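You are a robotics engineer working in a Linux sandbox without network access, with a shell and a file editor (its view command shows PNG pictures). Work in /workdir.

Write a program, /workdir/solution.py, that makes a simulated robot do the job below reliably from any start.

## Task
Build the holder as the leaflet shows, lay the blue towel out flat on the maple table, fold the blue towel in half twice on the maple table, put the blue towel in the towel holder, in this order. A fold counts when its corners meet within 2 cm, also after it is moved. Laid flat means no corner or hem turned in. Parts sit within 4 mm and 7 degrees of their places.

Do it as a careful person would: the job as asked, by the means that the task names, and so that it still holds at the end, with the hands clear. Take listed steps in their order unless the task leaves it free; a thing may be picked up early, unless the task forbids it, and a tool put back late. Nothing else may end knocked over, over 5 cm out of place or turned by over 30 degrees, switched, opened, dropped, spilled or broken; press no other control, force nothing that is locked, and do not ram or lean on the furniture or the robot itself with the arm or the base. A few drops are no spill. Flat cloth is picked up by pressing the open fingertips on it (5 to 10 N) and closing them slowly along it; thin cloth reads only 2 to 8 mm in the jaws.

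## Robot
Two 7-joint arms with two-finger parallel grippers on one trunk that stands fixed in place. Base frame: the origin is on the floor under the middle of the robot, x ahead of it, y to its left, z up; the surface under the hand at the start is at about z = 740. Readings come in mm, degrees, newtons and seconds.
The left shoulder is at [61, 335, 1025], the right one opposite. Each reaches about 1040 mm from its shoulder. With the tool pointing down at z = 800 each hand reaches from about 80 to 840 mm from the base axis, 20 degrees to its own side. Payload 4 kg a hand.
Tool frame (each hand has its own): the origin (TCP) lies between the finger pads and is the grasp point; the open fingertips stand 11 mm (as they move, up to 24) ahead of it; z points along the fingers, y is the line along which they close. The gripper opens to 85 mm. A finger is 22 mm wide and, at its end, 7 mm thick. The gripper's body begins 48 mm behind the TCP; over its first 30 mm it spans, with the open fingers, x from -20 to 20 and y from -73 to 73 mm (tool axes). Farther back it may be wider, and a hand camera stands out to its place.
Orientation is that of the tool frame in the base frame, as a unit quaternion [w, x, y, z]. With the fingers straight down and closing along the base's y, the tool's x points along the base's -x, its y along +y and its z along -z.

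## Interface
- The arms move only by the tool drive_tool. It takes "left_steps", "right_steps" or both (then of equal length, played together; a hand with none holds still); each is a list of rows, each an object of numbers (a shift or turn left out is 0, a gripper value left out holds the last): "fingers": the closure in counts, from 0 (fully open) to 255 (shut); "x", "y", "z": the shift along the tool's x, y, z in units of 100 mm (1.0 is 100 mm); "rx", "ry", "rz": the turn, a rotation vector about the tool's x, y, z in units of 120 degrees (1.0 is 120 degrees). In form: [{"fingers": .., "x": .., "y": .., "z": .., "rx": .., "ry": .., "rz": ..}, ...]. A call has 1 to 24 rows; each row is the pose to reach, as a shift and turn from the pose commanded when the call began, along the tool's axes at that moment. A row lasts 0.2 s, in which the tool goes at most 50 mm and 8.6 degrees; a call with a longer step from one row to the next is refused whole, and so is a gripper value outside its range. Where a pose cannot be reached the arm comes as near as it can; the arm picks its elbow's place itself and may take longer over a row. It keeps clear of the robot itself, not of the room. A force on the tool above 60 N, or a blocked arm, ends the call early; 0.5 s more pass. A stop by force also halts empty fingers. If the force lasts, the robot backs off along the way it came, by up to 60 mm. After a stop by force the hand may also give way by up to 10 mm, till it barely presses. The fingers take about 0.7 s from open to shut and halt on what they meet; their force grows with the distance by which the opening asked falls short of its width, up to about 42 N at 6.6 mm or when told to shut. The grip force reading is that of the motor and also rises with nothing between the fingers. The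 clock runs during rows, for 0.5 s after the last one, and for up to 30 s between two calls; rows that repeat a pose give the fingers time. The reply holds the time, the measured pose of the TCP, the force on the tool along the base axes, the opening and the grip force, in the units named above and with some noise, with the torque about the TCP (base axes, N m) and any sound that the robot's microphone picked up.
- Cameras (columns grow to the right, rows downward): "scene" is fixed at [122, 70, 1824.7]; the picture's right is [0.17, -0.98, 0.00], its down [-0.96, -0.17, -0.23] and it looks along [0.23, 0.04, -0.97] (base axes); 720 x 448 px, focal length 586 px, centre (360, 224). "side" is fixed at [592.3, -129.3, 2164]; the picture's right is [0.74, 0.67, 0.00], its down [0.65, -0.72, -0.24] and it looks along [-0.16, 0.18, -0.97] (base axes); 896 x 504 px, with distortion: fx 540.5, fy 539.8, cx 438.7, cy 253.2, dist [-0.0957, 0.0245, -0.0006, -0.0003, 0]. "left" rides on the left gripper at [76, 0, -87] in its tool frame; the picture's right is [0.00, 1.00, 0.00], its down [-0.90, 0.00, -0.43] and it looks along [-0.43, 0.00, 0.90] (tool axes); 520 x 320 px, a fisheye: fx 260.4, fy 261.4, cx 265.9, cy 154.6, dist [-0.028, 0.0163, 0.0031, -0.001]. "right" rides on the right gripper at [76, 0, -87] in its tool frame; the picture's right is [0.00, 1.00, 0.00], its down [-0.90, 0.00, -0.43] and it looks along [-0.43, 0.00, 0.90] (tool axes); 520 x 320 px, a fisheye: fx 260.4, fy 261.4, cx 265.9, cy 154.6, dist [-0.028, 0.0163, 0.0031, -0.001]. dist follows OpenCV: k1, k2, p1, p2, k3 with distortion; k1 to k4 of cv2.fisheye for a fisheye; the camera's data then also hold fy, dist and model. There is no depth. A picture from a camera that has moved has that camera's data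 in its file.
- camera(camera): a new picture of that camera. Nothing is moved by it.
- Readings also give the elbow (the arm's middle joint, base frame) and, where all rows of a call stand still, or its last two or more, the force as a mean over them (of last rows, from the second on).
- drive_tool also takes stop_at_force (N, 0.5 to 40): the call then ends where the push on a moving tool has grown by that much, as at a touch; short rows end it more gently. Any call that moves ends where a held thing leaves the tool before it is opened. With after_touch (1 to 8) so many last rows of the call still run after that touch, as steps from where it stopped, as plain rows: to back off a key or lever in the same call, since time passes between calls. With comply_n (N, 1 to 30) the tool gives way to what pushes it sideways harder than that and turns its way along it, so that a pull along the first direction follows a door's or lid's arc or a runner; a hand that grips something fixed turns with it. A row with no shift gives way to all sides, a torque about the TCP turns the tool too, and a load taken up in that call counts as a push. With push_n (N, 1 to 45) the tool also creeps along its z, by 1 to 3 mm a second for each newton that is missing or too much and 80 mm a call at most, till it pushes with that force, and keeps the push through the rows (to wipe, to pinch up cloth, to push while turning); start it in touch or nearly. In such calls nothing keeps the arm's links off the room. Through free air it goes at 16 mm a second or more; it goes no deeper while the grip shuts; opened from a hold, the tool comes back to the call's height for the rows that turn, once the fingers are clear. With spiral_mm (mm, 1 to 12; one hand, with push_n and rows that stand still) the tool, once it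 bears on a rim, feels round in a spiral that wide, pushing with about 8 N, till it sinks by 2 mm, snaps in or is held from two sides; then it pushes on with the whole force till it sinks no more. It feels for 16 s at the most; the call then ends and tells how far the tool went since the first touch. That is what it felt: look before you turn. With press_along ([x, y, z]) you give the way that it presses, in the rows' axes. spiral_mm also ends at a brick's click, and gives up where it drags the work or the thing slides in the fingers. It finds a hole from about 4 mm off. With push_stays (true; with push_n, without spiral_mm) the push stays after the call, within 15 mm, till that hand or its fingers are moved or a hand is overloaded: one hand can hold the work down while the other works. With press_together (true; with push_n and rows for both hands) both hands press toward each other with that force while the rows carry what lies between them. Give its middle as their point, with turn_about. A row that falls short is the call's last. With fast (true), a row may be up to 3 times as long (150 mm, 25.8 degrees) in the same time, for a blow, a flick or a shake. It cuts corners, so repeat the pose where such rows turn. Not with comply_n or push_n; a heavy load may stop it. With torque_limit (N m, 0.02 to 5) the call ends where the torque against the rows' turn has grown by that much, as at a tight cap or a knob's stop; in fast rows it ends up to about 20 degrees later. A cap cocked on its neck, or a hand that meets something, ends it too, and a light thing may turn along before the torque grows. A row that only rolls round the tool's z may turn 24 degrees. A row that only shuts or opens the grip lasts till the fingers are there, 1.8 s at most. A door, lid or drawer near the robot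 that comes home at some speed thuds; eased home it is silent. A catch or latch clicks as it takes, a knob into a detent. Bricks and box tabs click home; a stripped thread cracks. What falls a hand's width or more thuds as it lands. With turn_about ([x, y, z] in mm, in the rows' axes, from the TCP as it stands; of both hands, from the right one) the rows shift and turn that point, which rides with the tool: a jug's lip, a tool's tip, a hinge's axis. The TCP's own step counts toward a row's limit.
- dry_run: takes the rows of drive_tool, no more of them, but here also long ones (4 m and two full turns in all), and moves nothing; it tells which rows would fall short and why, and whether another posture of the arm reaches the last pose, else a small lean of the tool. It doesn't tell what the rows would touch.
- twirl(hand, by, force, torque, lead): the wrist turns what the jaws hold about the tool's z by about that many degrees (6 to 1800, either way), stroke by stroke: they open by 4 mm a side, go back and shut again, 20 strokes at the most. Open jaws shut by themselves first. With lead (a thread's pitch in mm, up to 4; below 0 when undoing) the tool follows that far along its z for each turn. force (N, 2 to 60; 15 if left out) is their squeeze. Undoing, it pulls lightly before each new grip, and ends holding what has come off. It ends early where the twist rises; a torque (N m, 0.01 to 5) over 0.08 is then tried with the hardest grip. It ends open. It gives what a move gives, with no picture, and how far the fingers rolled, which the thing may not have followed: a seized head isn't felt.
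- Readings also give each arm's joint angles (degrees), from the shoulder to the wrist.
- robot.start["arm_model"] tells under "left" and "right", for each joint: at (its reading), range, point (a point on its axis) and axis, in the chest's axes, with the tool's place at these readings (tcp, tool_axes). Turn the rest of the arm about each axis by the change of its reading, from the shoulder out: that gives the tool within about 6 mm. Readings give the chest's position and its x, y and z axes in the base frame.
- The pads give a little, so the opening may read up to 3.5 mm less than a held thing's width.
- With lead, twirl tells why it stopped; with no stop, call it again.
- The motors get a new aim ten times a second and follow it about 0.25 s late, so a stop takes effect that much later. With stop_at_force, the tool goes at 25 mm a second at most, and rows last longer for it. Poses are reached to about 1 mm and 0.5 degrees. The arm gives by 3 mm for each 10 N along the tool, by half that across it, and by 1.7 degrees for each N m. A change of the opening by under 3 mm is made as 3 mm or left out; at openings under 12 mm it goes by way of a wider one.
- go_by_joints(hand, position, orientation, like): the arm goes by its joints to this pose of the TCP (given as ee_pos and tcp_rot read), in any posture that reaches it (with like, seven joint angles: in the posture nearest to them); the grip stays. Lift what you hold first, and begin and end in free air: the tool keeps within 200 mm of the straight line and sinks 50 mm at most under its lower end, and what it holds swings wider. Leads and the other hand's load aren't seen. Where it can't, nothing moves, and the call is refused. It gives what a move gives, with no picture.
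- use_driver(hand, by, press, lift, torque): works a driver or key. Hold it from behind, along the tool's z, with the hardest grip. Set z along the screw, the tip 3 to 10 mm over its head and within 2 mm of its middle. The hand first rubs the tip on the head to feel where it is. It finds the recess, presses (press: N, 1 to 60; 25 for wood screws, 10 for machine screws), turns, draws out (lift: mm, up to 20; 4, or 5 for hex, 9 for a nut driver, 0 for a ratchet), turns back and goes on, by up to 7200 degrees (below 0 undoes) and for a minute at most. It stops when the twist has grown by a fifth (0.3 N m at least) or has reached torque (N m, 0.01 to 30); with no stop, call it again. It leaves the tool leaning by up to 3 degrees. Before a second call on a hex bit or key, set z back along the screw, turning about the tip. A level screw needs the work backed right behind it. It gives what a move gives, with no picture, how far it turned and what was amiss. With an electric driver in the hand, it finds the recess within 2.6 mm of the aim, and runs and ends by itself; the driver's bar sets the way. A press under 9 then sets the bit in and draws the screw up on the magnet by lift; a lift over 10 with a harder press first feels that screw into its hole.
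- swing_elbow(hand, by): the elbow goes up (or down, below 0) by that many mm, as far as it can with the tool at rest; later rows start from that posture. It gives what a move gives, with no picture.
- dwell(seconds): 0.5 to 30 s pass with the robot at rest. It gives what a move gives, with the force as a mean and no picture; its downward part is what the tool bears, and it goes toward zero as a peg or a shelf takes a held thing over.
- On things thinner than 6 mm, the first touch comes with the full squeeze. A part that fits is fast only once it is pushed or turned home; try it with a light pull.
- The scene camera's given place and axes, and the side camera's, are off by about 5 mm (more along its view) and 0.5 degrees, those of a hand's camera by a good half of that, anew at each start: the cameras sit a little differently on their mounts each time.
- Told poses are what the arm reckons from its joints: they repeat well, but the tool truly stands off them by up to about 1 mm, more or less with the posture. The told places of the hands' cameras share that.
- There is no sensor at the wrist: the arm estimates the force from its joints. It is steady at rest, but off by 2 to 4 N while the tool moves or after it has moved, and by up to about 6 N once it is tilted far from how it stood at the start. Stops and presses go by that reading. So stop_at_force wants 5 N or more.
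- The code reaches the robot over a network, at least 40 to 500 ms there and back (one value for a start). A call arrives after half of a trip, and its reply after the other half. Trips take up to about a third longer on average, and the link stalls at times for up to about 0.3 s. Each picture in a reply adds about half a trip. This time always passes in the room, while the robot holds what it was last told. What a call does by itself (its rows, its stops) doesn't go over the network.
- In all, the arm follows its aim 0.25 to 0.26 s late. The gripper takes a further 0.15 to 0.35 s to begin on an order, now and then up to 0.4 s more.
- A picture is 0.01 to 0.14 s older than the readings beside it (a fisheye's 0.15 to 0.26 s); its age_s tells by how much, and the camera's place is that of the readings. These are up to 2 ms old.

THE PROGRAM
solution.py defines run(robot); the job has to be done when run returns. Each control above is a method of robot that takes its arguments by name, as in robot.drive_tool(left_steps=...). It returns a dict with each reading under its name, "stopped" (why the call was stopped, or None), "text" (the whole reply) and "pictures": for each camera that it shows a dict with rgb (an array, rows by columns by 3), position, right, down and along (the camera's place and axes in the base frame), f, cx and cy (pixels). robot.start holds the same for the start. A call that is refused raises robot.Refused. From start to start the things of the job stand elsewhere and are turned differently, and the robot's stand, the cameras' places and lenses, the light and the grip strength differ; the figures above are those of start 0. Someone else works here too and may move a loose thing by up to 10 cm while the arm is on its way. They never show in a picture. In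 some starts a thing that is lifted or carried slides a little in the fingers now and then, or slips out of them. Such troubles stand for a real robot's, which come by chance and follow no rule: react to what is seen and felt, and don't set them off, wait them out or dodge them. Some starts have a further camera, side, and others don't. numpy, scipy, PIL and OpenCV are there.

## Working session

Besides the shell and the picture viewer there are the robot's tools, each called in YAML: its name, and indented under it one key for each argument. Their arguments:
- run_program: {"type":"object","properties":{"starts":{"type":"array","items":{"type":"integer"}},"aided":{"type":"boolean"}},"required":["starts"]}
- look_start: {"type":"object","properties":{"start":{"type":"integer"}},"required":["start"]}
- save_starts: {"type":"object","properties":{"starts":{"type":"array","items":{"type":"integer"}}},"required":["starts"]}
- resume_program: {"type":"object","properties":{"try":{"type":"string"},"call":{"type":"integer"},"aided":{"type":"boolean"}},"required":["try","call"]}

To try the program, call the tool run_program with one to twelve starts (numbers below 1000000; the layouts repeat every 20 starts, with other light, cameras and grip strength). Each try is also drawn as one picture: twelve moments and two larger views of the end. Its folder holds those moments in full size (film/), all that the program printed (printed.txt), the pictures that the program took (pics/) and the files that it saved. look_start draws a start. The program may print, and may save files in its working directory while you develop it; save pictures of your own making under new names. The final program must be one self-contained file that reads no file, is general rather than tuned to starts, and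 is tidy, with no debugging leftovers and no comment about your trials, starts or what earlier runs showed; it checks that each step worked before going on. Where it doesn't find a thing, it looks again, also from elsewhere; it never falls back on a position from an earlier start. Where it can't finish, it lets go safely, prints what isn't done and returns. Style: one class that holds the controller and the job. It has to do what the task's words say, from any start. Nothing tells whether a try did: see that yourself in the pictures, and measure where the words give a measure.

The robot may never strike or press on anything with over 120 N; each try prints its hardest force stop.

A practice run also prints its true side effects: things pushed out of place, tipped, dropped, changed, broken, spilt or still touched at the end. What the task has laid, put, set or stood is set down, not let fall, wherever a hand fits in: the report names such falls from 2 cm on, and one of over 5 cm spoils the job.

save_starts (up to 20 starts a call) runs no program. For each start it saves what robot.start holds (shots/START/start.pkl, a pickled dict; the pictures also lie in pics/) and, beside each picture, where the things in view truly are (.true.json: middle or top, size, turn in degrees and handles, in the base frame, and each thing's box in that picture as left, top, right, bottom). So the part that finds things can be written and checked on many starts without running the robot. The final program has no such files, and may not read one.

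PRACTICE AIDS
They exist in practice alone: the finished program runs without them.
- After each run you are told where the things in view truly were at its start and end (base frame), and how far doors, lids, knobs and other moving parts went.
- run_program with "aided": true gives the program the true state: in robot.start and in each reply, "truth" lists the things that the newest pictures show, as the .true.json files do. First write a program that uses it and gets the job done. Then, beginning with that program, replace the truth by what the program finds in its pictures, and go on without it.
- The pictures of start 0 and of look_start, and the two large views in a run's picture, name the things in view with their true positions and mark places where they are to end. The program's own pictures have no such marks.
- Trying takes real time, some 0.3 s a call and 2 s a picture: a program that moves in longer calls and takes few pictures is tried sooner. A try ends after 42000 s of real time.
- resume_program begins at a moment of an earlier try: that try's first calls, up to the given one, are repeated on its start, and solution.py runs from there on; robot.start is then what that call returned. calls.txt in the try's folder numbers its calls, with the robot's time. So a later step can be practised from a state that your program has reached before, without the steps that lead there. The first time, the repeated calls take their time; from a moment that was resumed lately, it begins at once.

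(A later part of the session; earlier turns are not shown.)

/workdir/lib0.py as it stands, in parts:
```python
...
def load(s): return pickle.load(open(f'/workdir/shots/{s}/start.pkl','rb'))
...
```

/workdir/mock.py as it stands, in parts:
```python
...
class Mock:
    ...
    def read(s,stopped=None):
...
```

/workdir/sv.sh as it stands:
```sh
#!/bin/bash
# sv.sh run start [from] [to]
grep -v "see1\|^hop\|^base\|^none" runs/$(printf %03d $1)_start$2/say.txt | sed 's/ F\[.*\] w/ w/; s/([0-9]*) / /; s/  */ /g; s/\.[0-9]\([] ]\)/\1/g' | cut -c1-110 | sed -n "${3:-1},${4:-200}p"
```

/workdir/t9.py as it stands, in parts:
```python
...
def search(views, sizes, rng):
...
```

View /workdir/v/a.png

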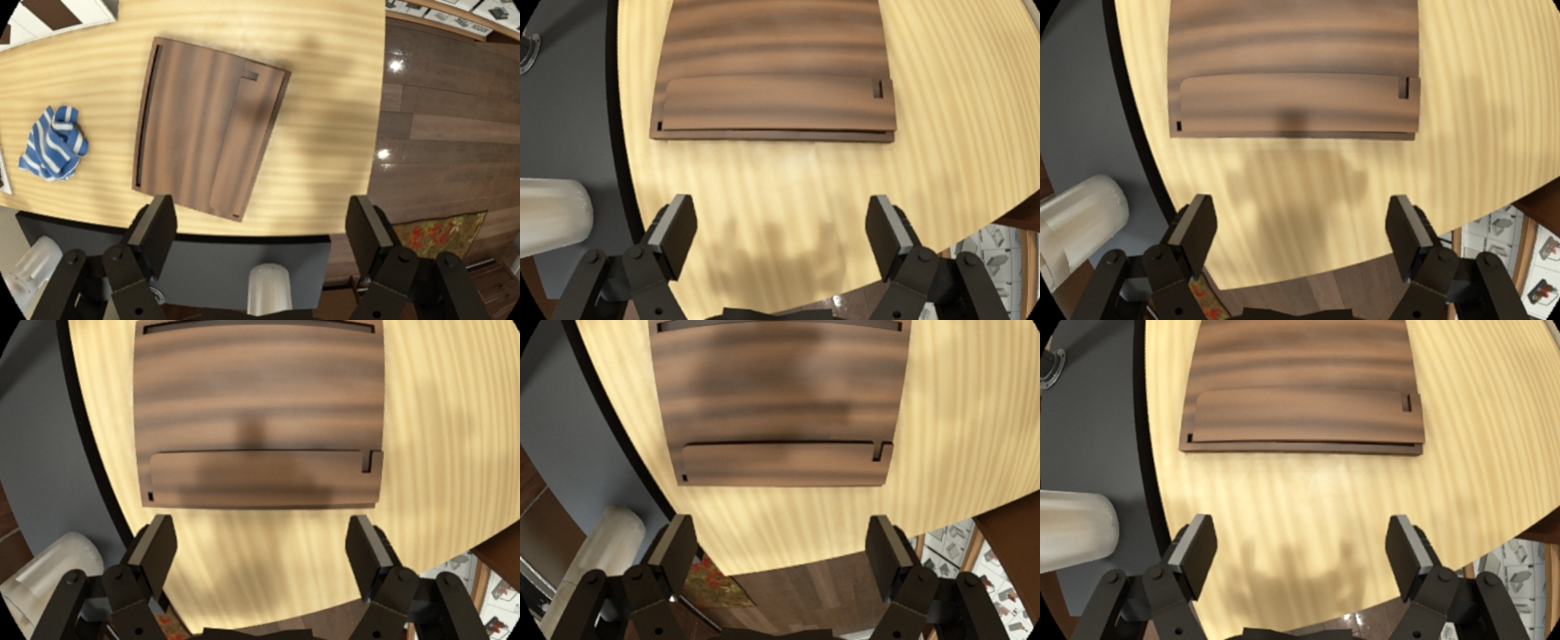

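```bash
cd /workdir; python - <<'E'
import re
for blk in re.split(r'(?m)^(?=#\d+ )',open('runs/033_start54/log.txt').read())[1:]:
    n=int(blk.split()[0][1:])
    if 101<=n<=126 or n in(138,140): print(n,*[[round(a) for a in eval(re.search(h+r'_joint angles: (.*)',blk).group(1))] for h in('left','right')], re.search('clock: (.*)',blk).group(1),*[l[:100] for l in blk.split('\n')[1:] if l and not l.startswith(('left_','right_','chest')) and 'allow' not in l])
E
python - <<'E'
import pickle
m=pickle.load(open('/workdir/shots/0/start.pkl','rb'))['arm_model']['left']
print([j['range'] for j in m['joints']] if 'joints' in m else m.keys())
E
./sv.sh 33 4 | cut -c1-80 | grep -v "see3 0.[23]" | sed -n 4,34p
```

```text
101 [-70, 16, -38, 104, 10, 64, 28] [41, 21, 6, 105, 2, 56, 51] 184.6
102 [-70, 16, -38, 104, 10, 64, 28] [40, 34, 5, 113, 2, 36, 49] 186.0
103 [-70, 16, -38, 104, 10, 64, 28] [40, 37, 6, 114, 2, 32, 50] 187.6
104 [-70, 16, -38, 104, 10, 64, 28] [40, 37, 6, 114, 2, 32, 50] 189.8
105 [-70, 16, -38, 104, 10, 64, 28] [40, 25, 5, 109, 3, 48, 50] 192.2
106 [-70, 16, -38, 104, 10, 64, 28] [13, 36, -4, 112, -58, 53, 49] 195.5
107 [-41, 36, -68, 131, -31, 6, 176] [13, 36, -4, 112, -58, 53, 49] 202.6
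108 [-24, 45, -59, 129, -15, -6, 161] [14, 36, -2, 112, -58, 54, 49] 206.4
109 [-24, 45, -59, 129, -15, -6, 160] [15, 36, -2, 112, -59, 53, 49] 208.0
110 [-24, 45, -59, 129, -15, -7, 161] [14, 36, -2, 112, -59, 54, 50] 209.9
111 [-24, 45, -59, 129, -15, -7, 161] [10, 32, 0, 109, -53, 62, 45] 211.2
112 [-24, 45, -59, 129, -15, -7, 160] [-17, 12, 27, 106, -6, 63, 47] 215.0
113 [35, 38, -29, 88, -159, -60, 111] [-17, 12, 27, 106, -6, 63, 47] 221.0
115 [47, 47, -27, 82, -156, -57, 101] [-17, 12, 27, 106, -6, 63, 47] 223.2
116 [46, 50, -27, 82, -154, -54, 101] [-17, 12, 27, 106, -6, 63, 47] 226.0 stopped in row 11 (left hand): the force on the tool changed by as much as was asked; the commanded 
117 [46, 50, -27, 82, -154, -54, 101] [-17, 12, 27, 106, -6, 63, 47] 227.7
118 [45, 45, -30, 79, -156, -62, 102] [-17, 12, 27, 106, -6, 63, 47] 229.1
119 [45, 42, -31, 75, -159, -69, 104] [-17, 12, 27, 106, -6, 63, 47] 230.2
120 [-10, 7, -35, 119, -176, -55, -35] [-17, 12, 27, 106, -6, 63, 47] 235.6
121 [-65, 14, -31, 105, -172, -63, -149] [-17, 12, 27, 106, -6, 63, 47] 240.7
122 [-65, 13, -31, 105, -172, -63, -149] [22, 11, -1, 109, 0, 56, 2] 244.2
124 [-65, 13, -31, 105, -172, -63, -149] [30, 15, 0, 114, -2, 53, -29] 246.5
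125 [-65, 13, -31, 105, -172, -63, -149] [30, 23, 0, 119, -2, 40, -28] 247.7
126 [-65, 13, -31, 105, -172, -63, -149] [30, 29, 0, 122, -2, 30, -28] 250.4
138 [-56, 16, -32, 90, -174, -71, -157] [-24, 11, 18, 106, -3, 63, 42] 274.8
140 [-61, 8, -38, 104, -175, -58, -176] [-24, 11, 18, 106, -3, 63, 42] 277.0 left hand out of reach, approached as far as the arm can: row 3 (row 3: joint 5, 7 at its end (1 is 
dict_keys(['at', 'range', 'point', 'axis', 'slides', 'tcp', 'tool_axes'])
rim 11 #53 t112 stopped r: [ 441 -296. 782] w10.1
INJECT #55 t119 r: [ 443 -313 781] w22.0
SLIPPED #55 t119 l: [338 559 962] w22.0
 see3 0.45 236 [ 425 -309 781] -154 up[ 1 -2 9] #69 t137 
 see3 0.45 236 [ 426 -294 796] 29 up[ 3 -7 6. ] #76 t147 
 see3 0.42 260 [ 378 -184 776] -154 up[-4 8 -1] #76 t147 
 see3 0.71 260 [ 445 -321 782] 25 up[-0 2 9] #87 t165 
 see3 0.42 236 [ 450. -292 777] 29 up[ 3 -7. 6] #94 t175 
 see3 0.40 260 [ 376 -185 777] 25 up[-4. 8 -2. ] #101 t185 
 see3 0.42 260 [ 402 -241 779. ] 24 up[ 4. -9. 1] #101 t185 
 see3 0.45 236 [ 440 -294. 786] -150 up[-3 6 -6] #101 t185 
 see3 0.41 236 [ 409 -250 800] 28 up[ 4 -8 2] #112 t203 
 see3 0.56 260 [ 440 -313 781] 26 up[ 0 -0. 10. ] #112 t203 
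 see3 0.42 260 [ 381 -192 777] -154 up[-4 8 -2] #112 t203 
 see3 0.42 236 [ 426 -291 800] -151 up[-4 8 -2] #119 t213 
 see3 0.41 260 [ 390 -204 776] 27 up[-4 8 -2] #126 t223 
 see3 0.42 260 [ 407 -247 779] 24 up[-4. 9 -1] #148 t262 
 see3 0.46 236 [ 422 -303 786] -154 up[ 2 -5. 8] #148 t262 
 see3 0.61 260 [ 438 -310 782] 26 up[ 1 -1 9] #165 t291 
 see3 0.49 260 [ 431 -299 790] 26 up[ 3 -7 5] #172 t301 
 see3 0.42 260 [ 409 -246 777] 24 up[ 4 -8 2] #172 t301 
 see3 0.41 260 [ 385 -191 777] -153 up[ 4 -8 2] #196 t340 
 see3 0.54 236 [ 427 -315 779. ] 26 up[ 1 -1 9] #196 t340 
 see3 1.01 260 [367 468 780] 2 up[ 0 -0 10. ] #223 t387 
 see3 0.90 236 [368 428. 784. ] -178 up[ 0. -0 10. ] #223 t387 
INJECT #229 t402 l: [367 468 861] w22.0
SLIPPED #229 t402 l: [367 468 861] w85.1
 see3 0.99 260 [369 447 780] 2 up[-0 0 10. ] #240 t417 
 see3 0.80 236 [368 428 783] -178 up[ 0 -0 10. ] #240 t417 
 see3 0.99 260 [369 447 780] 2 up[-0. 0 10. ] #256 t443 
 see3 0.81 236 [368 428 784] 2 up[-0 -0 10. ] #256 t443 
```

```bash
cd /workdir && ls && cat mk.sh && wc -l src/* && cat src/a_head.py
```

```text
base.py
c1.py
cloth0.py
cloth1.py
e1.py
e10.py
e11.py
e12.py
e13.py
e14.py
e15.py
e16.py
e17.py
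e18.py
e19.py
e2.py
e20.py
e21.py
e22.py
e3.py
e4.py
e5.py
e6.py
e7.py
e8.py
e9.py
jl.py
lg.py
lib0.py
m1.py
mk.sh
mock.py
mont.py
motion.py
old
pics
runs
shots
solution.py
src
start0
sv.sh
t1.py
t10.py
t11.py
t2.py
t3.py
t4.py
t5.py
t6.py
t7.py
t8.py
t9.py
tv.py
v
vt.py
#!/bin/bash
cd /workdir; cat src/[a-x]_*.py src/y_dev.py $1 > solution.py; python -c "import solution"
  237 src/a_head.py
  190 src/b_move.py
  125 src/c_see.py
  292 src/d_build.py
   41 src/y_dev.py
  885 total
"""Build the towel holder, lay the towel flat, fold it twice and put it in the holder.

Lengths are in mm, angles in degrees and forces in N, in the robot's base frame. A hand's pose is
(x, y, z, yaw, pitch, roll), where x, y, z is the place of its shut fingertips. Everything is found
with the two hand cameras, which are first calibrated on the holder's base.
"""
from itertools import chain, combinations, product
from types import SimpleNamespace

import cv2
import numpy as np
from scipy.optimize import differential_evolution
from scipy.spatial.transform import Rotation

HANDS = ('left', 'right')
TABLE = 740.0                   # height of the table top
TIP = 24.0                      # shut fingertips ahead of the TCP
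WRIST = 309.0                   # wrist behind the TCP
UPPER_ARM, FOREARM = 421.0, 314.0
REACH = (268.0, 705.0)          # wrist distances from the shoulder that the arms manage
OPEN = 85.0                     # the jaws' widest opening
CLEAR = 900.0                   # fingertip height for going from place to place
CARRY = 843.0                   # height of a carried slat's lower edge

BASE = (284.0, 224.0, 19.0)     # parts as length, width, height
SIDE = (260.0, 10.0, 60.0)
CROSS = (236.0, 10.0, 68.0)
GROOVE = (261.8, 11.8, 12.0)
GROOVE_OFFSET = 98.0            # grooves from the base's middle line
NOTCH_OFFSET = 110.0            # a side slat's notch from its middle
BITE = 36.0                     # how far the fingertips reach down a slat
SEARCH = (0, 1.3, -1.3, 2.6, -2.6, 3.9, -3.9, 5.2, -5.2)    # offsets at which a seat is felt for
TOWEL = (392.0, 275.0)

CELL = 2.0                      # the top view's grid covers the table within reach
GRID = np.stack(np.meshgrid(np.arange(150, 720, CELL), np.arange(-560, 800, CELL), indexing='ij'), -1)


def unit(v):
    return np.asarray(v, float) / (np.linalg.norm(v, axis=-1, keepdims=True) + 1e-12)


def heading(angle):
    return np.array([np.cos(np.radians(angle)), np.sin(np.radians(angle))])


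def bearing(v):
    return float(np.degrees(np.arctan2(v[1], v[0])))


def wrap(angle, about=0.0, period=360.0):
    return about + (angle - about + period / 2) % period - period / 2


def angle_between(axes, others):
    return np.degrees(Rotation.from_matrix(axes.T @ others).magnitude())


def pose(place, yaw, pitch=0.0, roll=0.0):
    return np.array([*place, yaw, pitch, roll], float)


def frame(yaw, pitch=0.0, roll=0.0):
    """Tool axes: pitch leans the fingers about their closing line, roll leans them along it."""
    return Rotation.from_euler('ZXY', [yaw, roll, 180 - pitch], degrees=True).as_matrix()


def drawn_back(width):
    """How far the fingertips stand behind their shut place at this opening."""
    return 57 * (np.cos(np.radians(6)) - np.sqrt(1 - (width / 114 - 0.1045) ** 2))


def part(size, middle, axes):
    """A box whose axes run along its length, width and height."""
    return SimpleNamespace(size=size, middle=np.array(middle, float), axes=axes, yaw=bearing(axes[:, 0]))


def standing(size, xy, bottom, yaw, tilt=0.0, lean=0.0):
    """A part with its lowest corner at the height bottom; tilt dips its front end, lean turns it about its length."""
    axes = Rotation.from_euler('ZYX', [yaw, tilt, lean], degrees=True).as_matrix()
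    return part(size, [*xy, bottom + abs(axes[2]) @ size / 2], axes)


def foot(thing):
    return thing.middle[2] - abs(thing.axes[2]) @ thing.size / 2


def local(thing, along, across=0.0):
    """The xy of a point given in a part's own axes."""
    return thing.middle[:2] + along * heading(thing.yaw) + across * heading(thing.yaw + 90)


def sample(view, image, points):
    """The image's values where these points show in the view; 0 outside the picture."""
    x, y, z = np.moveaxis((points - view.place) @ view.axes, -1, 0)
    radius = np.hypot(x, y) + 1e-9
    angle = np.arctan2(radius, z)
    scale = angle * np.polyval([*view.dist[::-1], 1], np.minimum(angle, 1.4) ** 2) / radius
    column, row = x * scale * view.focal[0] + view.centre[0], y * scale * view.focal[1] + view.centre[1]
    return cv2.remap(image, np.atleast_2d(column).astype(np.float32), np.atleast_2d(row).astype(np.float32),
                     cv2.INTER_LINEAR).reshape(x.shape + image.shape[2:])


def overhead(view, image, z):
    """The image as a top view of the plane at height z."""
    return sample(view, image, np.dstack([GRID, np.full(GRID.shape[:2], z)]))


def hits(thing, eye, points):
    """Which sight lines from the eye through the points meet the part."""
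    axes, half = thing.axes, np.array(thing.size) / 2
    origin, rays = (eye - thing.middle) @ axes, (points - eye) @ axes + 1e-9
    a, b = (-half - origin) / rays, (half - origin) / rays
    return np.minimum(a, b).max(-1) < np.maximum(a, b).min(-1)


def outline(thing, eye):
    """Points on the part's outline as seen from the eye, and unit normals toward the brighter side."""
    axes, half = thing.axes, np.array(thing.size) / 2
    near = (eye - thing.middle) @ axes
    edges = []
    for (i, j), a, b in product(combinations(range(3), 2), (-1, 1), (-1, 1)):
        if (a * near[i] > half[i]) != (b * near[j] > half[j]):
            out = a * np.eye(3)[i] + b * np.eye(3)[j]
            edges.append((out * half, 3 - i - j, half[3 - i - j], np.zeros(3)))
    if thing.size == BASE:
        for side, (i, j), a in product((-1, 1), ((0, 1), (1, 0)), (-1, 1)):
            middle = np.array([0, side * GROOVE_OFFSET, half[2]])
            edges.append((middle + a * GROOVE[i] / 2 * np.eye(3)[i], j, GROOVE[j] / 2, middle))
    points, normals = [], []
    for middle, k, length, inside in edges:
        steps = np.linspace(3 - length, length - 3, max(2, int(length / 3)))
        normal = unit(np.cross(middle - near, np.eye(3)[k]))
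        points.append(middle + steps[:, None] * np.eye(3)[k])
        normals.append(np.tile(normal * np.sign(normal @ (middle - inside)), (len(steps), 1)))
    return np.vstack(points) @ axes.T + thing.middle, np.vstack(normals) @ axes.T


def inside(thing, xy, margin=0.0):
    """Which of the points lie within the part's footprint, grown by the margin."""
    offset = xy - thing.middle[:2]
    return ((abs(offset @ heading(thing.yaw)) < thing.size[0] / 2 + margin)
            & (abs(offset @ heading(thing.yaw + 90)) < thing.size[1] / 2 + margin))


def oblongs(evidence, size, rim, least, step=3):
    """The xy and yaw of oblongs, best first, in a top view that is 1 on them and -1 around them."""
    reach = int((np.hypot(*size[:2]) / 2 + rim) / CELL) + 1
    offsets = np.moveaxis(np.mgrid[-reach:reach + 1, -reach:reach + 1], 0, -1) * CELL
    yaws, scores = np.arange(-90, 90, step), []
    for yaw in yaws:
        shape = standing(size, (0, 0), 0, yaw)
        inner = inside(shape, offsets)
        outer = inside(shape, offsets, rim) & ~inner
        kernel = (inner / inner.sum() - outer / outer.sum()).astype(np.float32) / 2
        scores.append(cv2.filter2D(evidence, -1, kernel, borderType=cv2.BORDER_CONSTANT))
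    score, yaw = np.max(scores, 0), yaws[np.argmax(scores, 0)]
    while score.max() > least:
        at = np.unravel_index(score.argmax(), score.shape)
        yield GRID[at], float(yaw[at])
        score[inside(standing(size, GRID[at], 0, yaw[at]), GRID, rim)] = 0


def likeness(states, size, views):
    """How well slats match the unexplained walnut and edges in the views; a state holds standing's numbers."""
    half, unit_axes = np.array(size) / 2, np.eye(3)
    edges = [(a * unit_axes[i], b * unit_axes[j], step * unit_axes[3 - i - j], weight)
             for (i, j), steps, weight in (((1, 2), np.linspace(-0.75, 0.75, 8), 1), ((0, 2), [0], 3),
                                           ((0, 1), [-0.35, 0.35], 2))
             for a, b, step in product((-1, 1), (-1, 1), steps)]
    first, second, steps, weights = map(np.array, zip(*edges))
    rim, out = (first + second + steps) * half, 2.5 * (first + second)
    rounded = (second[:, 2] > 0) & ((first[:, 0] < 0) | (first[:, 0] > 0) & (size == CROSS))
    rim[rounded] -= 1.1 * out[rounded]
    core = np.array(list(product(np.linspace(-0.9, 0.9, 6), [0], (-0.7, 0, 0.7)))) * half
    axes = Rotation.from_euler('ZYX', states[:, 3:], degrees=True).as_matrix()
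    middles = states[:, :3] + np.outer(abs(axes[:, 2]) @ half, [0, 0, 1])
    points = middles[:, None] + np.vstack([rim, rim - out, rim + out, core]) @ axes.transpose(0, 2, 1)
    score = 0
    for view in views:
        eye = np.einsum('nij,ni->nj', axes, view.place - middles)
        a, b = (eye @ normals.T > abs(normals) @ half for normals in (first, second))
        on, within, beyond, body = np.split(sample(view, view.unexplained, points), len(rim) * np.arange(1, 4), 1)
        score += (np.average(on[..., 1], 1, (a | b) * weights) + 0.4 * body[..., 0].mean(1)
                  + 0.3 * np.average((within - beyond)[..., 0], 1, (a ^ b) * weights))
    return score / len(views)


def evolve(seeds, size, views):
    """The score and the slat that evolve from these states."""
    seeds = seeds + np.random.default_rng(0).normal(0, 1.2, (50, 6))
    low, high = seeds.min(0) - [25, 25, 25, 10, 15, 25], seeds.max(0) + [25, 25, 25, 10, 15, 25]
    low[2] = TABLE
    result = differential_evolution(
        lambda states: -likeness(states.T, size, views), list(zip(low, high)), strategy='randtobest1bin', maxiter=200,
        tol=0.002, init=seeds, mutation=(0.4, 0.9), recombination=0.9, polish=False, vectorized=True,
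        updating='deferred', seed=0)
    return -result.fun, standing(size, result.x[:2], *result.x[2:])


def best_slat(sizes, views):
    """The score and the slat that match the views best."""
    rng, count, found = np.random.default_rng(0), 4000, []
    walnut = np.mean([overhead(view, view.unexplained[..., 0], TABLE + 35) for view in views], 0)
    cells = GRID[(walnut > 0.25) & (GRID[..., 0] > 220) & (GRID[..., 0] < 560)]
    if len(cells) < 50:
        return 0.0, None
    for leans in (np.zeros(count), np.where(rng.random(count) < 0.5, 90, rng.uniform(20, 160, count))):
        yaws = np.where(rng.random(count) < 0.5, rng.normal(0, 12, count), rng.uniform(-90, 90, count))
        seeds = np.column_stack([rng.choice(cells, count), TABLE + rng.choice([0, 12, 19, 28, 67], count),
                                 yaws, np.zeros(count), leans])
        seeds = seeds[np.argsort(-likeness(seeds, sizes[0], views))[:50]]
        found += [evolve(seeds, size, views) for size in set(sizes)]
    slat = notched(max(found, key=lambda pair: pair[0])[1], views)
    angles = Rotation.from_matrix(slat.axes).as_euler('ZYX', degrees=True)
    return evolve(np.array([*slat.middle[:2], foot(slat), *angles]), slat.size, views)


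def notched(slat, views):
    """The slat with its axes turned so that its notches are where the views show them."""
    places, edge = ([NOTCH_OFFSET], 1) if slat.size == SIDE else ([-GROOVE_OFFSET, GROOVE_OFFSET], -1)
    spots = [((0, 0, edge), (0, 0, edge * slat.size[2] / 2))]
    spots += [((0, side, 0), (0, 5 * side, edge * (slat.size[2] / 2 - depth))) for side in (-1, 1) for depth in (6, 16)]
    scores = {}
    for flip in ((1, 1, 1), (-1, -1, 1), (1, -1, -1), (-1, 1, -1)):
        axes, scores[flip] = slat.axes * flip, 0.0
        for view, along, (normal, spot) in product(views, places, spots):
            lines = np.add.outer([along, 0.7 * along], np.arange(-8, 9, 1.0))[..., None] * [1, 0, 0] + spot
            points = slat.middle + lines @ axes.T
            notch, plain = sample(view, view.ridge, points).mean(1)
            facing = unit(view.place - points[0, 8]) @ axes @ normal
            scores[flip] += max(facing, 0) ** 2 * (notch - plain - 0.06) * sample(view, view.free, points).min()
    return part(slat.size, slat.middle, slat.axes * max(scores, key=scores.get))


class TowelJob:
    """The controller and the job."""
```

```bash
cd /workdir && cat src/b_move.py
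```

```text
    def __init__(self, robot):
        self.robot, self.reading = robot, robot.start
        self.shoulder = {hand: np.array(robot.start['chest position']) + [61, side * 335, 0]
                         for hand, side in zip(HANDS, (1, -1))}
        self.mount = {hand: np.zeros(6) for hand in HANDS}      # each camera's error in shift and turn
        self.tint = {}                                          # the table's colour in each camera
        self.at, self.sent = {}, {}                             # last aim as a pose, and as TCP place and axes
        self.held = {}                                          # the opening under which a hand has lost its load
        self.base = None
        self.seated = []                                        # the places that hold their slat
        for hand in HANDS:
            self.sync(hand)

    # ------------------------------------------------------------------ moving

    def axes(self, hand):
        return Rotation.from_quat(np.roll(self.reading[hand + '_tcp_rot'], -1)).as_matrix()

    def tip(self, hand):
        return self.reading[hand + '_ee_pos'] + TIP * self.axes(hand)[:, 2]

    def width(self, hand):
        return self.reading[hand + '_grip_width']

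    def sync(self, hand):
        """Take the measured pose as the aim. The wrist's joint tells which full turn the yaw is in."""
        axes, tip = self.axes(hand), self.tip(hand)
        yaw, roll, pitch = Rotation.from_matrix(axes * [-1, 1, -1]).as_euler('ZXY', degrees=True)
        forearm = tip - (TIP + WRIST) * axes[:, 2] - self.reading[hand + '_elbow']
        twist = self.reading[hand + '_joint angles'][6] * (1 if hand == 'left' else -1)
        self.at[hand] = pose(tip, wrap(yaw, bearing(forearm) - 180 - twist), -pitch, roll)
        self.sent[hand] = tip - TIP * axes[:, 2], axes

    def easy_yaw(self, hand, xy):
        """The yaw at which the wrist is in the middle of its range."""
        return bearing(xy[:2] - self.shoulder[hand][:2]) - 180

    def posture(self, hand, aim):
        """The wrist's bearing and distance from the shoulder, and the lean of an upright arm's upper part."""
        wrist = aim[:3] - (TIP + WRIST) * frame(*aim[3:])[:, 2] - self.shoulder[hand]
        far = np.linalg.norm(wrist)
        lift = np.arccos(np.clip((UPPER_ARM ** 2 + far ** 2 - FOREARM ** 2) / (2 * UPPER_ARM * far), -1, 1))
        return bearing(wrist), far, np.degrees(np.arccos(wrist[2] / far) - lift)

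    def reaches(self, hand, aim, margin=3.0):
        """Whether the arm takes this pose with its elbow ahead of the shoulder and the wrist within its turn."""
        toward, far, lean = self.posture(hand, aim)
        return REACH[0] + margin < far < REACH[1] - margin and lean > 9 and 8 < toward - aim[3] < 352

    def vantage(self, hand, xy, height, yaw=None, slant=0.0, above=0.0):
        """A pose in which the camera, at this height, sees the place this far above the picture's middle."""
        yaw, target = self.easy_yaw(hand, xy) if yaw is None else yaw, np.array([*xy, TABLE + 30])
        for pitch in sorted(range(-55, 16, 4), key=lambda pitch: abs(pitch + 25 - above - slant)):
            sight = frame(yaw, pitch + 25 - above)[:, 2]
            camera = target + sight * (height - target[2]) / sight[2]
            aim = pose(camera - frame(yaw, pitch) @ [76, 0, -87 - TIP], yaw, pitch)
            if self.reaches(hand, aim):
                break
        return aim

    def holding(self, hand, thing, grip):
        """The pose of a hand whose pose in the part's own axes is grip."""
        turned = thing.axes @ frame(*grip[3:]) * [-1, 1, -1]
        yaw, roll, pitch = Rotation.from_matrix(turned).as_euler('ZXY', degrees=True)
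        aim = pose(thing.middle + thing.axes @ grip[:3], yaw, -pitch, roll)
        aim[3] = wrap(yaw, self.posture(hand, aim)[0] - 180)
        return aim

    def tool(self, hand, aim):
        """The TCP's place and axes for a pose, leaning as far as the arm's reach demands."""
        axes, arm = frame(*aim[3:]), aim[:3] - self.shoulder[hand]
        far, long = np.linalg.norm(arm), TIP + WRIST
        least, most = np.arccos(np.clip((far ** 2 + long ** 2 - np.square(REACH)) / (2 * long * far), -1, 1))
        angle = np.arccos(np.clip(axes[:, 2] @ arm / far, -1, 1))
        lean = unit(np.cross(arm, axes[:, 2])) * (np.clip(angle, least, most) - angle)
        axes = Rotation.from_rotvec(lean).as_matrix() @ axes
        return aim[:3] - TIP * axes[:, 2], axes

    def play(self, paths, widths=None, **options):
        """Drive the hands through their poses, one to a row. True if they arrived.

        A load that leaves its hand raises InterruptedError with the place where that happened.
        """
        count = len(next(iter(paths.values())))
        for first in range(0, count, 24):
            span = range(first, min(count, first + 24))
            rows = {hand + '_steps': [] for hand in paths}
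            for hand, i in product(paths, span):
                (place, axes), (origin, start) = self.tool(hand, paths[hand][i]), self.sent[hand]
                turn = Rotation.from_matrix(start.T @ axes).as_rotvec(degrees=True)
                values = np.concatenate([(place - origin) @ start / 100, turn / 120]).tolist()
                row = dict(zip(('x', 'y', 'z', 'rx', 'ry', 'rz'), values))
                if widths and hand in widths:
                    row['fingers'] = float(np.clip(255 * (1 - np.broadcast_to(widths[hand], count)[i] / OPEN), 0, 255))
                rows[hand + '_steps'].append(row)
            self.reading = self.robot.drive_tool(**rows, **options)
            arrived = [self.arrived(hand, paths[hand][span[-1]], options.get('push_n')) for hand in paths]
            for hand, least in self.held.items():
                if self.width(hand) < least:
                    self.held = {}
                    raise InterruptedError(self.tip(hand)[:2])
            if not all(arrived):
                return False
        return True

    def arrived(self, hand, aim, push):
        """Note where a call has left the hand's aim, and tell whether it is the one asked for."""
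        place, axes = self.tool(hand, aim)
        measured = np.array(self.reading[hand + '_ee_pos'])
        off, askew = np.linalg.norm(measured - place), angle_between(axes, self.axes(hand))
        if push and askew < 3:
            measured += 0.3 * push * axes[:, 2]         # the arm gives by this much
            self.at[hand], self.sent[hand] = pose(measured + TIP * axes[:, 2], *aim[3:]), (measured, axes)
        elif self.reading['stopped'] or off > 8 or askew > 3:
            self.sync(hand)
            return False
        else:
            self.at[hand] = aim.copy()
            self.sent[hand] = place if off < 1.5 else measured, axes if askew < 0.7 else self.axes(hand)
        return not self.reading['stopped']

    def trace(self, curve, step=45.0, turn=8.0, hold=0, ease=False, widths=None, **options):
        """Follow a curve, which gives the hands' poses from 0 to 1, in rows of this step and turn."""
        knots = np.linspace(0, 1, 41)
        cost = np.full(40, 1e-6)
        for hand in curve(0):
            tools = [self.tool(hand, curve(u)[hand]) for u in knots]
            cost = np.maximum(cost, [max(np.linalg.norm(b[0] - a[0]) / step, angle_between(a[1], b[1]) / turn)
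                                     for a, b in zip(tools, tools[1:])])
        total = np.concatenate([[0], np.cumsum(cost)])
        gains = np.ones(int(np.ceil(total[-1])) + 2 * ease)
        if ease and len(gains) > 4:
            gains[[0, 1, -2, -1]] = 1 / 3, 2 / 3, 2 / 3, 1 / 3
        rows = [curve(u) for u in np.interp(np.cumsum(gains) / gains.sum() * total[-1], total, knots)]
        rows += rows[-1:] * hold
        return self.play({hand: [row[hand] for row in rows] for hand in rows[0]}, widths, **options)

    def go(self, aims, **options):
        start = {hand: self.at[hand].copy() for hand in aims}
        return self.trace(lambda u: {hand: start[hand] + u * (aims[hand] - start[hand]) for hand in aims}, **options)

    def shift(self, hands, by, **options):
        return self.go({hand: self.at[hand] + pose(by, 0) for hand in hands}, **options)

    def press(self, hands, force, rows=3, **options):
        """Press along the fingers from where the hands are."""
        return self.play({hand: [self.at[hand]] * rows for hand in hands}, push_n=force, **options)

    def grip(self, hands, width):
        self.held = {hand: least for hand, least in self.held.items() if hand not in hands}
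        self.play({hand: [self.at[hand]] * 3 for hand in hands}, {hand: width for hand in hands})

    def untangle(self, hand):
        """Bring an arm whose elbow has gone round the shoulder back to an upright posture."""
        joints = self.reading[hand + '_joint angles']
        if joints[1] > 0 and abs(joints[2]) < 120:
            return
        aim = pose([430, np.clip(self.at[hand][1], *self.shoulder[hand][1] + [-150, 150]), 980], self.at[hand][3])
        toward, _, lean = self.posture(hand, aim)
        twist = np.clip(toward - 180 - aim[3], -150, 150)
        aim[3] = toward - 180 - twist
        place, axes = self.tool(hand, aim)
        side = 1 if hand == 'left' else -1
        self.reading = self.robot.go_by_joints(
            hand=hand, position=place.tolist(), orientation=np.roll(Rotation.from_matrix(axes).as_quat(), 1).tolist(),
            like=[float(-side * toward), float(lean), 0, 95, 0, 70, float(side * twist)])
        self.sync(hand)

    def travel(self, aims, **options):
        """Go to poses by way of a height that clears everything on the table."""
        def lifted(aim):
            return aim + pose([0, 0, max(0, CLEAR - aim[2])], 0)
        for _ in range(3):
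            low = {hand: lifted(self.at[hand]) for hand in aims if self.at[hand][2] < CLEAR - 5}
            if low:
                self.go(low)
            for hand in aims:
                self.untangle(hand)
            down = {hand: aim for hand, aim in aims.items() if aim[2] < CLEAR}
            if self.go({hand: lifted(aim) for hand, aim in aims.items()}, **options) and (not down or self.go(down)):
                return
        raise RuntimeError('a hand could not get to its place')

    def use(self, hand):
        """Take the other hand out of this one's way."""
        other, side = ('right', -1) if hand == 'left' else ('left', 1)
        rest = pose([340, side * 560, 960], -180)
        if np.linalg.norm(self.at[other][:3] - rest[:3]) > 10:
            self.travel({other: rest})
```

```bash
cd /workdir && cat src/c_see.py
```

```text
    # ------------------------------------------------------------------ seeing

    def look(self, hand):
        return self.develop(hand, self.robot.camera(camera=hand)['pictures'][hand], self.width(hand))

    def develop(self, hand, picture, width=OPEN):
        """Turn a hand camera's picture into a view with maps of the materials in it."""
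        rgb = picture['rgb'].astype(np.float32)
        view = SimpleNamespace(
            hand=hand, told=np.array(picture['position'], float),
            told_axes=np.array([picture['right'], picture['down'], picture['along']], float).T,
            focal=np.array([picture['f'], picture['fy']]), centre=np.array([picture['cx'], picture['cy']]),
            dist=np.array(picture['dist'], float), grey=cv2.GaussianBlur(rgb.mean(2), (0, 0), 0.7))
        self.aim(view)
        x, y = np.meshgrid(*((np.arange(n) - c) / f for n, c, f in zip(rgb.shape[1::-1], view.centre, view.focal)))
        angle = radius = np.hypot(x, y) + 1e-9
        for _ in range(3):
            angle = radius / np.polyval([*view.dist[::-1], 1], angle ** 2)
        view.rays = np.dstack([x * np.sin(angle) / radius, y * np.sin(angle) / radius, np.cos(angle)])
        if width > OPEN - 5:
            fingers = (y > 0.56) | ((y > 0.12) & (abs(x) > 0.30) & (abs(x) < 0.28 + 1.7 * y))
        else:
            fingers = (abs(x) < 0.1) | ((y > 0.07) & (abs(x) < 0.23)) | (y > 0.27)
        view.free = (~fingers & (radius < 0.97)).astype(np.float32)
        view.free[[0, 1, -2, -1]] = 0
        red, green, blue = np.moveaxis(np.log(cv2.GaussianBlur(rgb, (0, 0), 0.8) + 4), -1, 0)
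        warm, cool = red - green, blue - green
        if hand not in self.tint:
            seen = (overhead(view, view.free, TABLE) > 0.99) & (GRID[..., 0] > 220) & (GRID[..., 0] < 560)
            light, a, b = (overhead(view, image, TABLE)[seen] for image in (green, warm, cool))
            self.tint[hand] = [np.median(tone[light > np.median(light)]) for tone in (a, b)]
        warm, cool = warm - self.tint[hand][0], cool - self.tint[hand][1]
        redness = warm + 0.45 * cool        # shadows leave this as it is
        level = np.percentile(view.grey[view.free > 0], 75)
        lit = np.clip((view.grey / level - 0.12) / 0.15, 0, 1)
        view.walnut = np.clip((redness - 0.075) / 0.04, -1, 1) * lit * view.free
        slope = np.hypot(np.hypot(*np.gradient(np.log(view.grey + 0.1 * level))),
                         np.hypot(*np.gradient(np.clip(redness, -0.02, 0.17))) * 5 * lit)
        view.ridge = (slope / np.hypot(cv2.dilate(slope, np.ones((5, 5))), 0.05)) ** 2 * view.free
        view.blue = np.clip((cool - warm - 0.75) / 0.2, -1, 1) * view.free
        view.cloth = np.clip((cool - warm - 0.2) / 0.08, -1, 1) * view.free
        return view

    def aim(self, view):
        """Place the view's camera by what is known of its mount."""
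        shift, turn = self.mount[view.hand][:3], self.mount[view.hand][3:]
        view.place = view.told + view.told_axes @ shift
        view.axes = view.told_axes @ Rotation.from_rotvec(turn, degrees=True).as_matrix()

    def edges(self, view, thing, others, span):
        """The part's visible outline points, their normals, and how many pixels off the edge is found."""
        points, normals = outline(thing, view.place)
        step = normals * np.linalg.norm(points - view.place, axis=1, keepdims=True) / view.focal[0]
        offsets = np.arange(-span - 1, span + 1.1, 0.5)
        probes = points[:, None] + offsets[:, None] * step[:, None]
        keep = sample(view, view.free, probes).min(1) > 0.99
        for other in others:
            keep &= ~hits(other, view.place, points + 3 * step) & ~hits(other, view.place, points)
        profile = sample(view, view.grey, probes)
        rise = (profile[:, 2:] - profile[:, :-2]) / (profile.mean(1, keepdims=True) + 15)
        peak = np.argmax((rise * np.exp(-(offsets[1:-1] / span) ** 2 / 2))[:, 1:-1], 1) + 1
        before, top, after = (rise[np.arange(len(rise)), peak + k] for k in (-1, 0, 1))
        found = offsets[peak + 1] + 0.25 * np.clip((after - before) / np.maximum(2 * top - before - after, 1e-6), -2, 2)
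        return points[keep], normals[keep], found[keep], np.clip(top[keep] / 0.12, 0, 1) ** 2

    def fit(self, thing, views, others=(), calibrate=False, spans=(9, 6, 4, 3, 2.5, 2.5)):
        """Move the part, and if asked the camera's mount, onto the edges seen. Gives the share that fits."""
        hand, share = views[0].hand, 0.0
        spread = np.array([30, 30, 10, 1, 3, 3, 3, 0.3, 0.3, 0.3])      # part, edge blur, camera shift and turn
        spread[3:] *= 1 if calibrate else 1e-3
        for span in spans:
            rows, found, weights = [], [], []
            for view in views:
                points, normals, offsets, strength = self.edges(view, thing, others, span)
                rays = points - view.place
                gain = normals * view.focal[0] / np.linalg.norm(rays, axis=1, keepdims=True)
                rows.append(np.column_stack([
                    gain[:, :2], np.radians(np.cross(points - thing.middle, gain)[:, 2]), np.ones(len(gain)),
                    -gain @ view.axes, -np.radians(np.cross(rays, gain)) @ view.axes]))
                found.append(offsets)
                weights.append(strength)
            rows, found, weights = np.vstack(rows), np.concatenate(found), np.concatenate(weights)
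            if len(found) < 20:
                return 0.0
            prior = np.concatenate([np.zeros(4), -self.mount[hand] * calibrate])
            error = found
            for width in (span, span / 2, span / 4, span / 4):
                weighted = rows.T * weights / (1 + (error / width) ** 2)
                change = np.linalg.solve(weighted @ rows + np.diag(spread ** -2.0),
                                         weighted @ found + prior * spread ** -2.0)
                error = found - rows @ change
            vars(thing).update(vars(standing(BASE, thing.middle[:2] + change[:2], TABLE, thing.yaw + change[2])))
            if calibrate:
                self.mount[hand] = self.mount[hand] + change[4:]
                for view in views:
                    self.aim(view)
            share = float(np.mean((abs(error) < 1.2) & (weights > 0.1)))
        return share

    def see_slats(self, views):
        """The loose slats that show in the views."""
        grooves = [standing(GROOVE, local(self.base, 0, side * GROOVE_OFFSET), TABLE + BASE[2] - GROOVE[2], self.base.yaw)
                   for side in (-1, 1)]
        table = standing((600, 1270, 0), (420, self.base.middle[1] + 345), TABLE, 0)
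        known = [self.slat_place(name) for name in self.seated]
        sizes, found = [SIDE, SIDE, CROSS][len(known):], []
        while sizes:
            for view in views:
                rays = view.rays @ view.axes.T
                ground = view.place[:2] + rays[..., :2] * (TABLE - view.place[2]) / np.minimum(rays[..., 2:], -0.01)
                on_base, *others = (hits(thing, view.place, view.place + rays)
                                    for thing in (self.base, *grooves, *known, *found))
                new = view.free * inside(table, ground) * ~np.any(others, 0)
                plain = sum(cv2.erode(new * region, np.ones((5, 5))) for region in (on_base, ~on_base))
                maps = np.dstack([np.where(on_base, 0.5, view.walnut) * new, (view.ridge - 0.3) * plain])
                view.unexplained = cv2.GaussianBlur(maps.astype(np.float32), (0, 0), 0.6)
            score, slat = best_slat(sizes, views)
            self.say(slat and f'  see{len(views)} {score:.2f} {slat.size[0]} {slat.middle} {slat.yaw:.0f} up{slat.axes[:, 2] * 10}' or 'none', [])
            if score < 0.3:
                break
            slat.score = score
            found.append(slat)
            sizes.remove(slat.size)
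        return found
```

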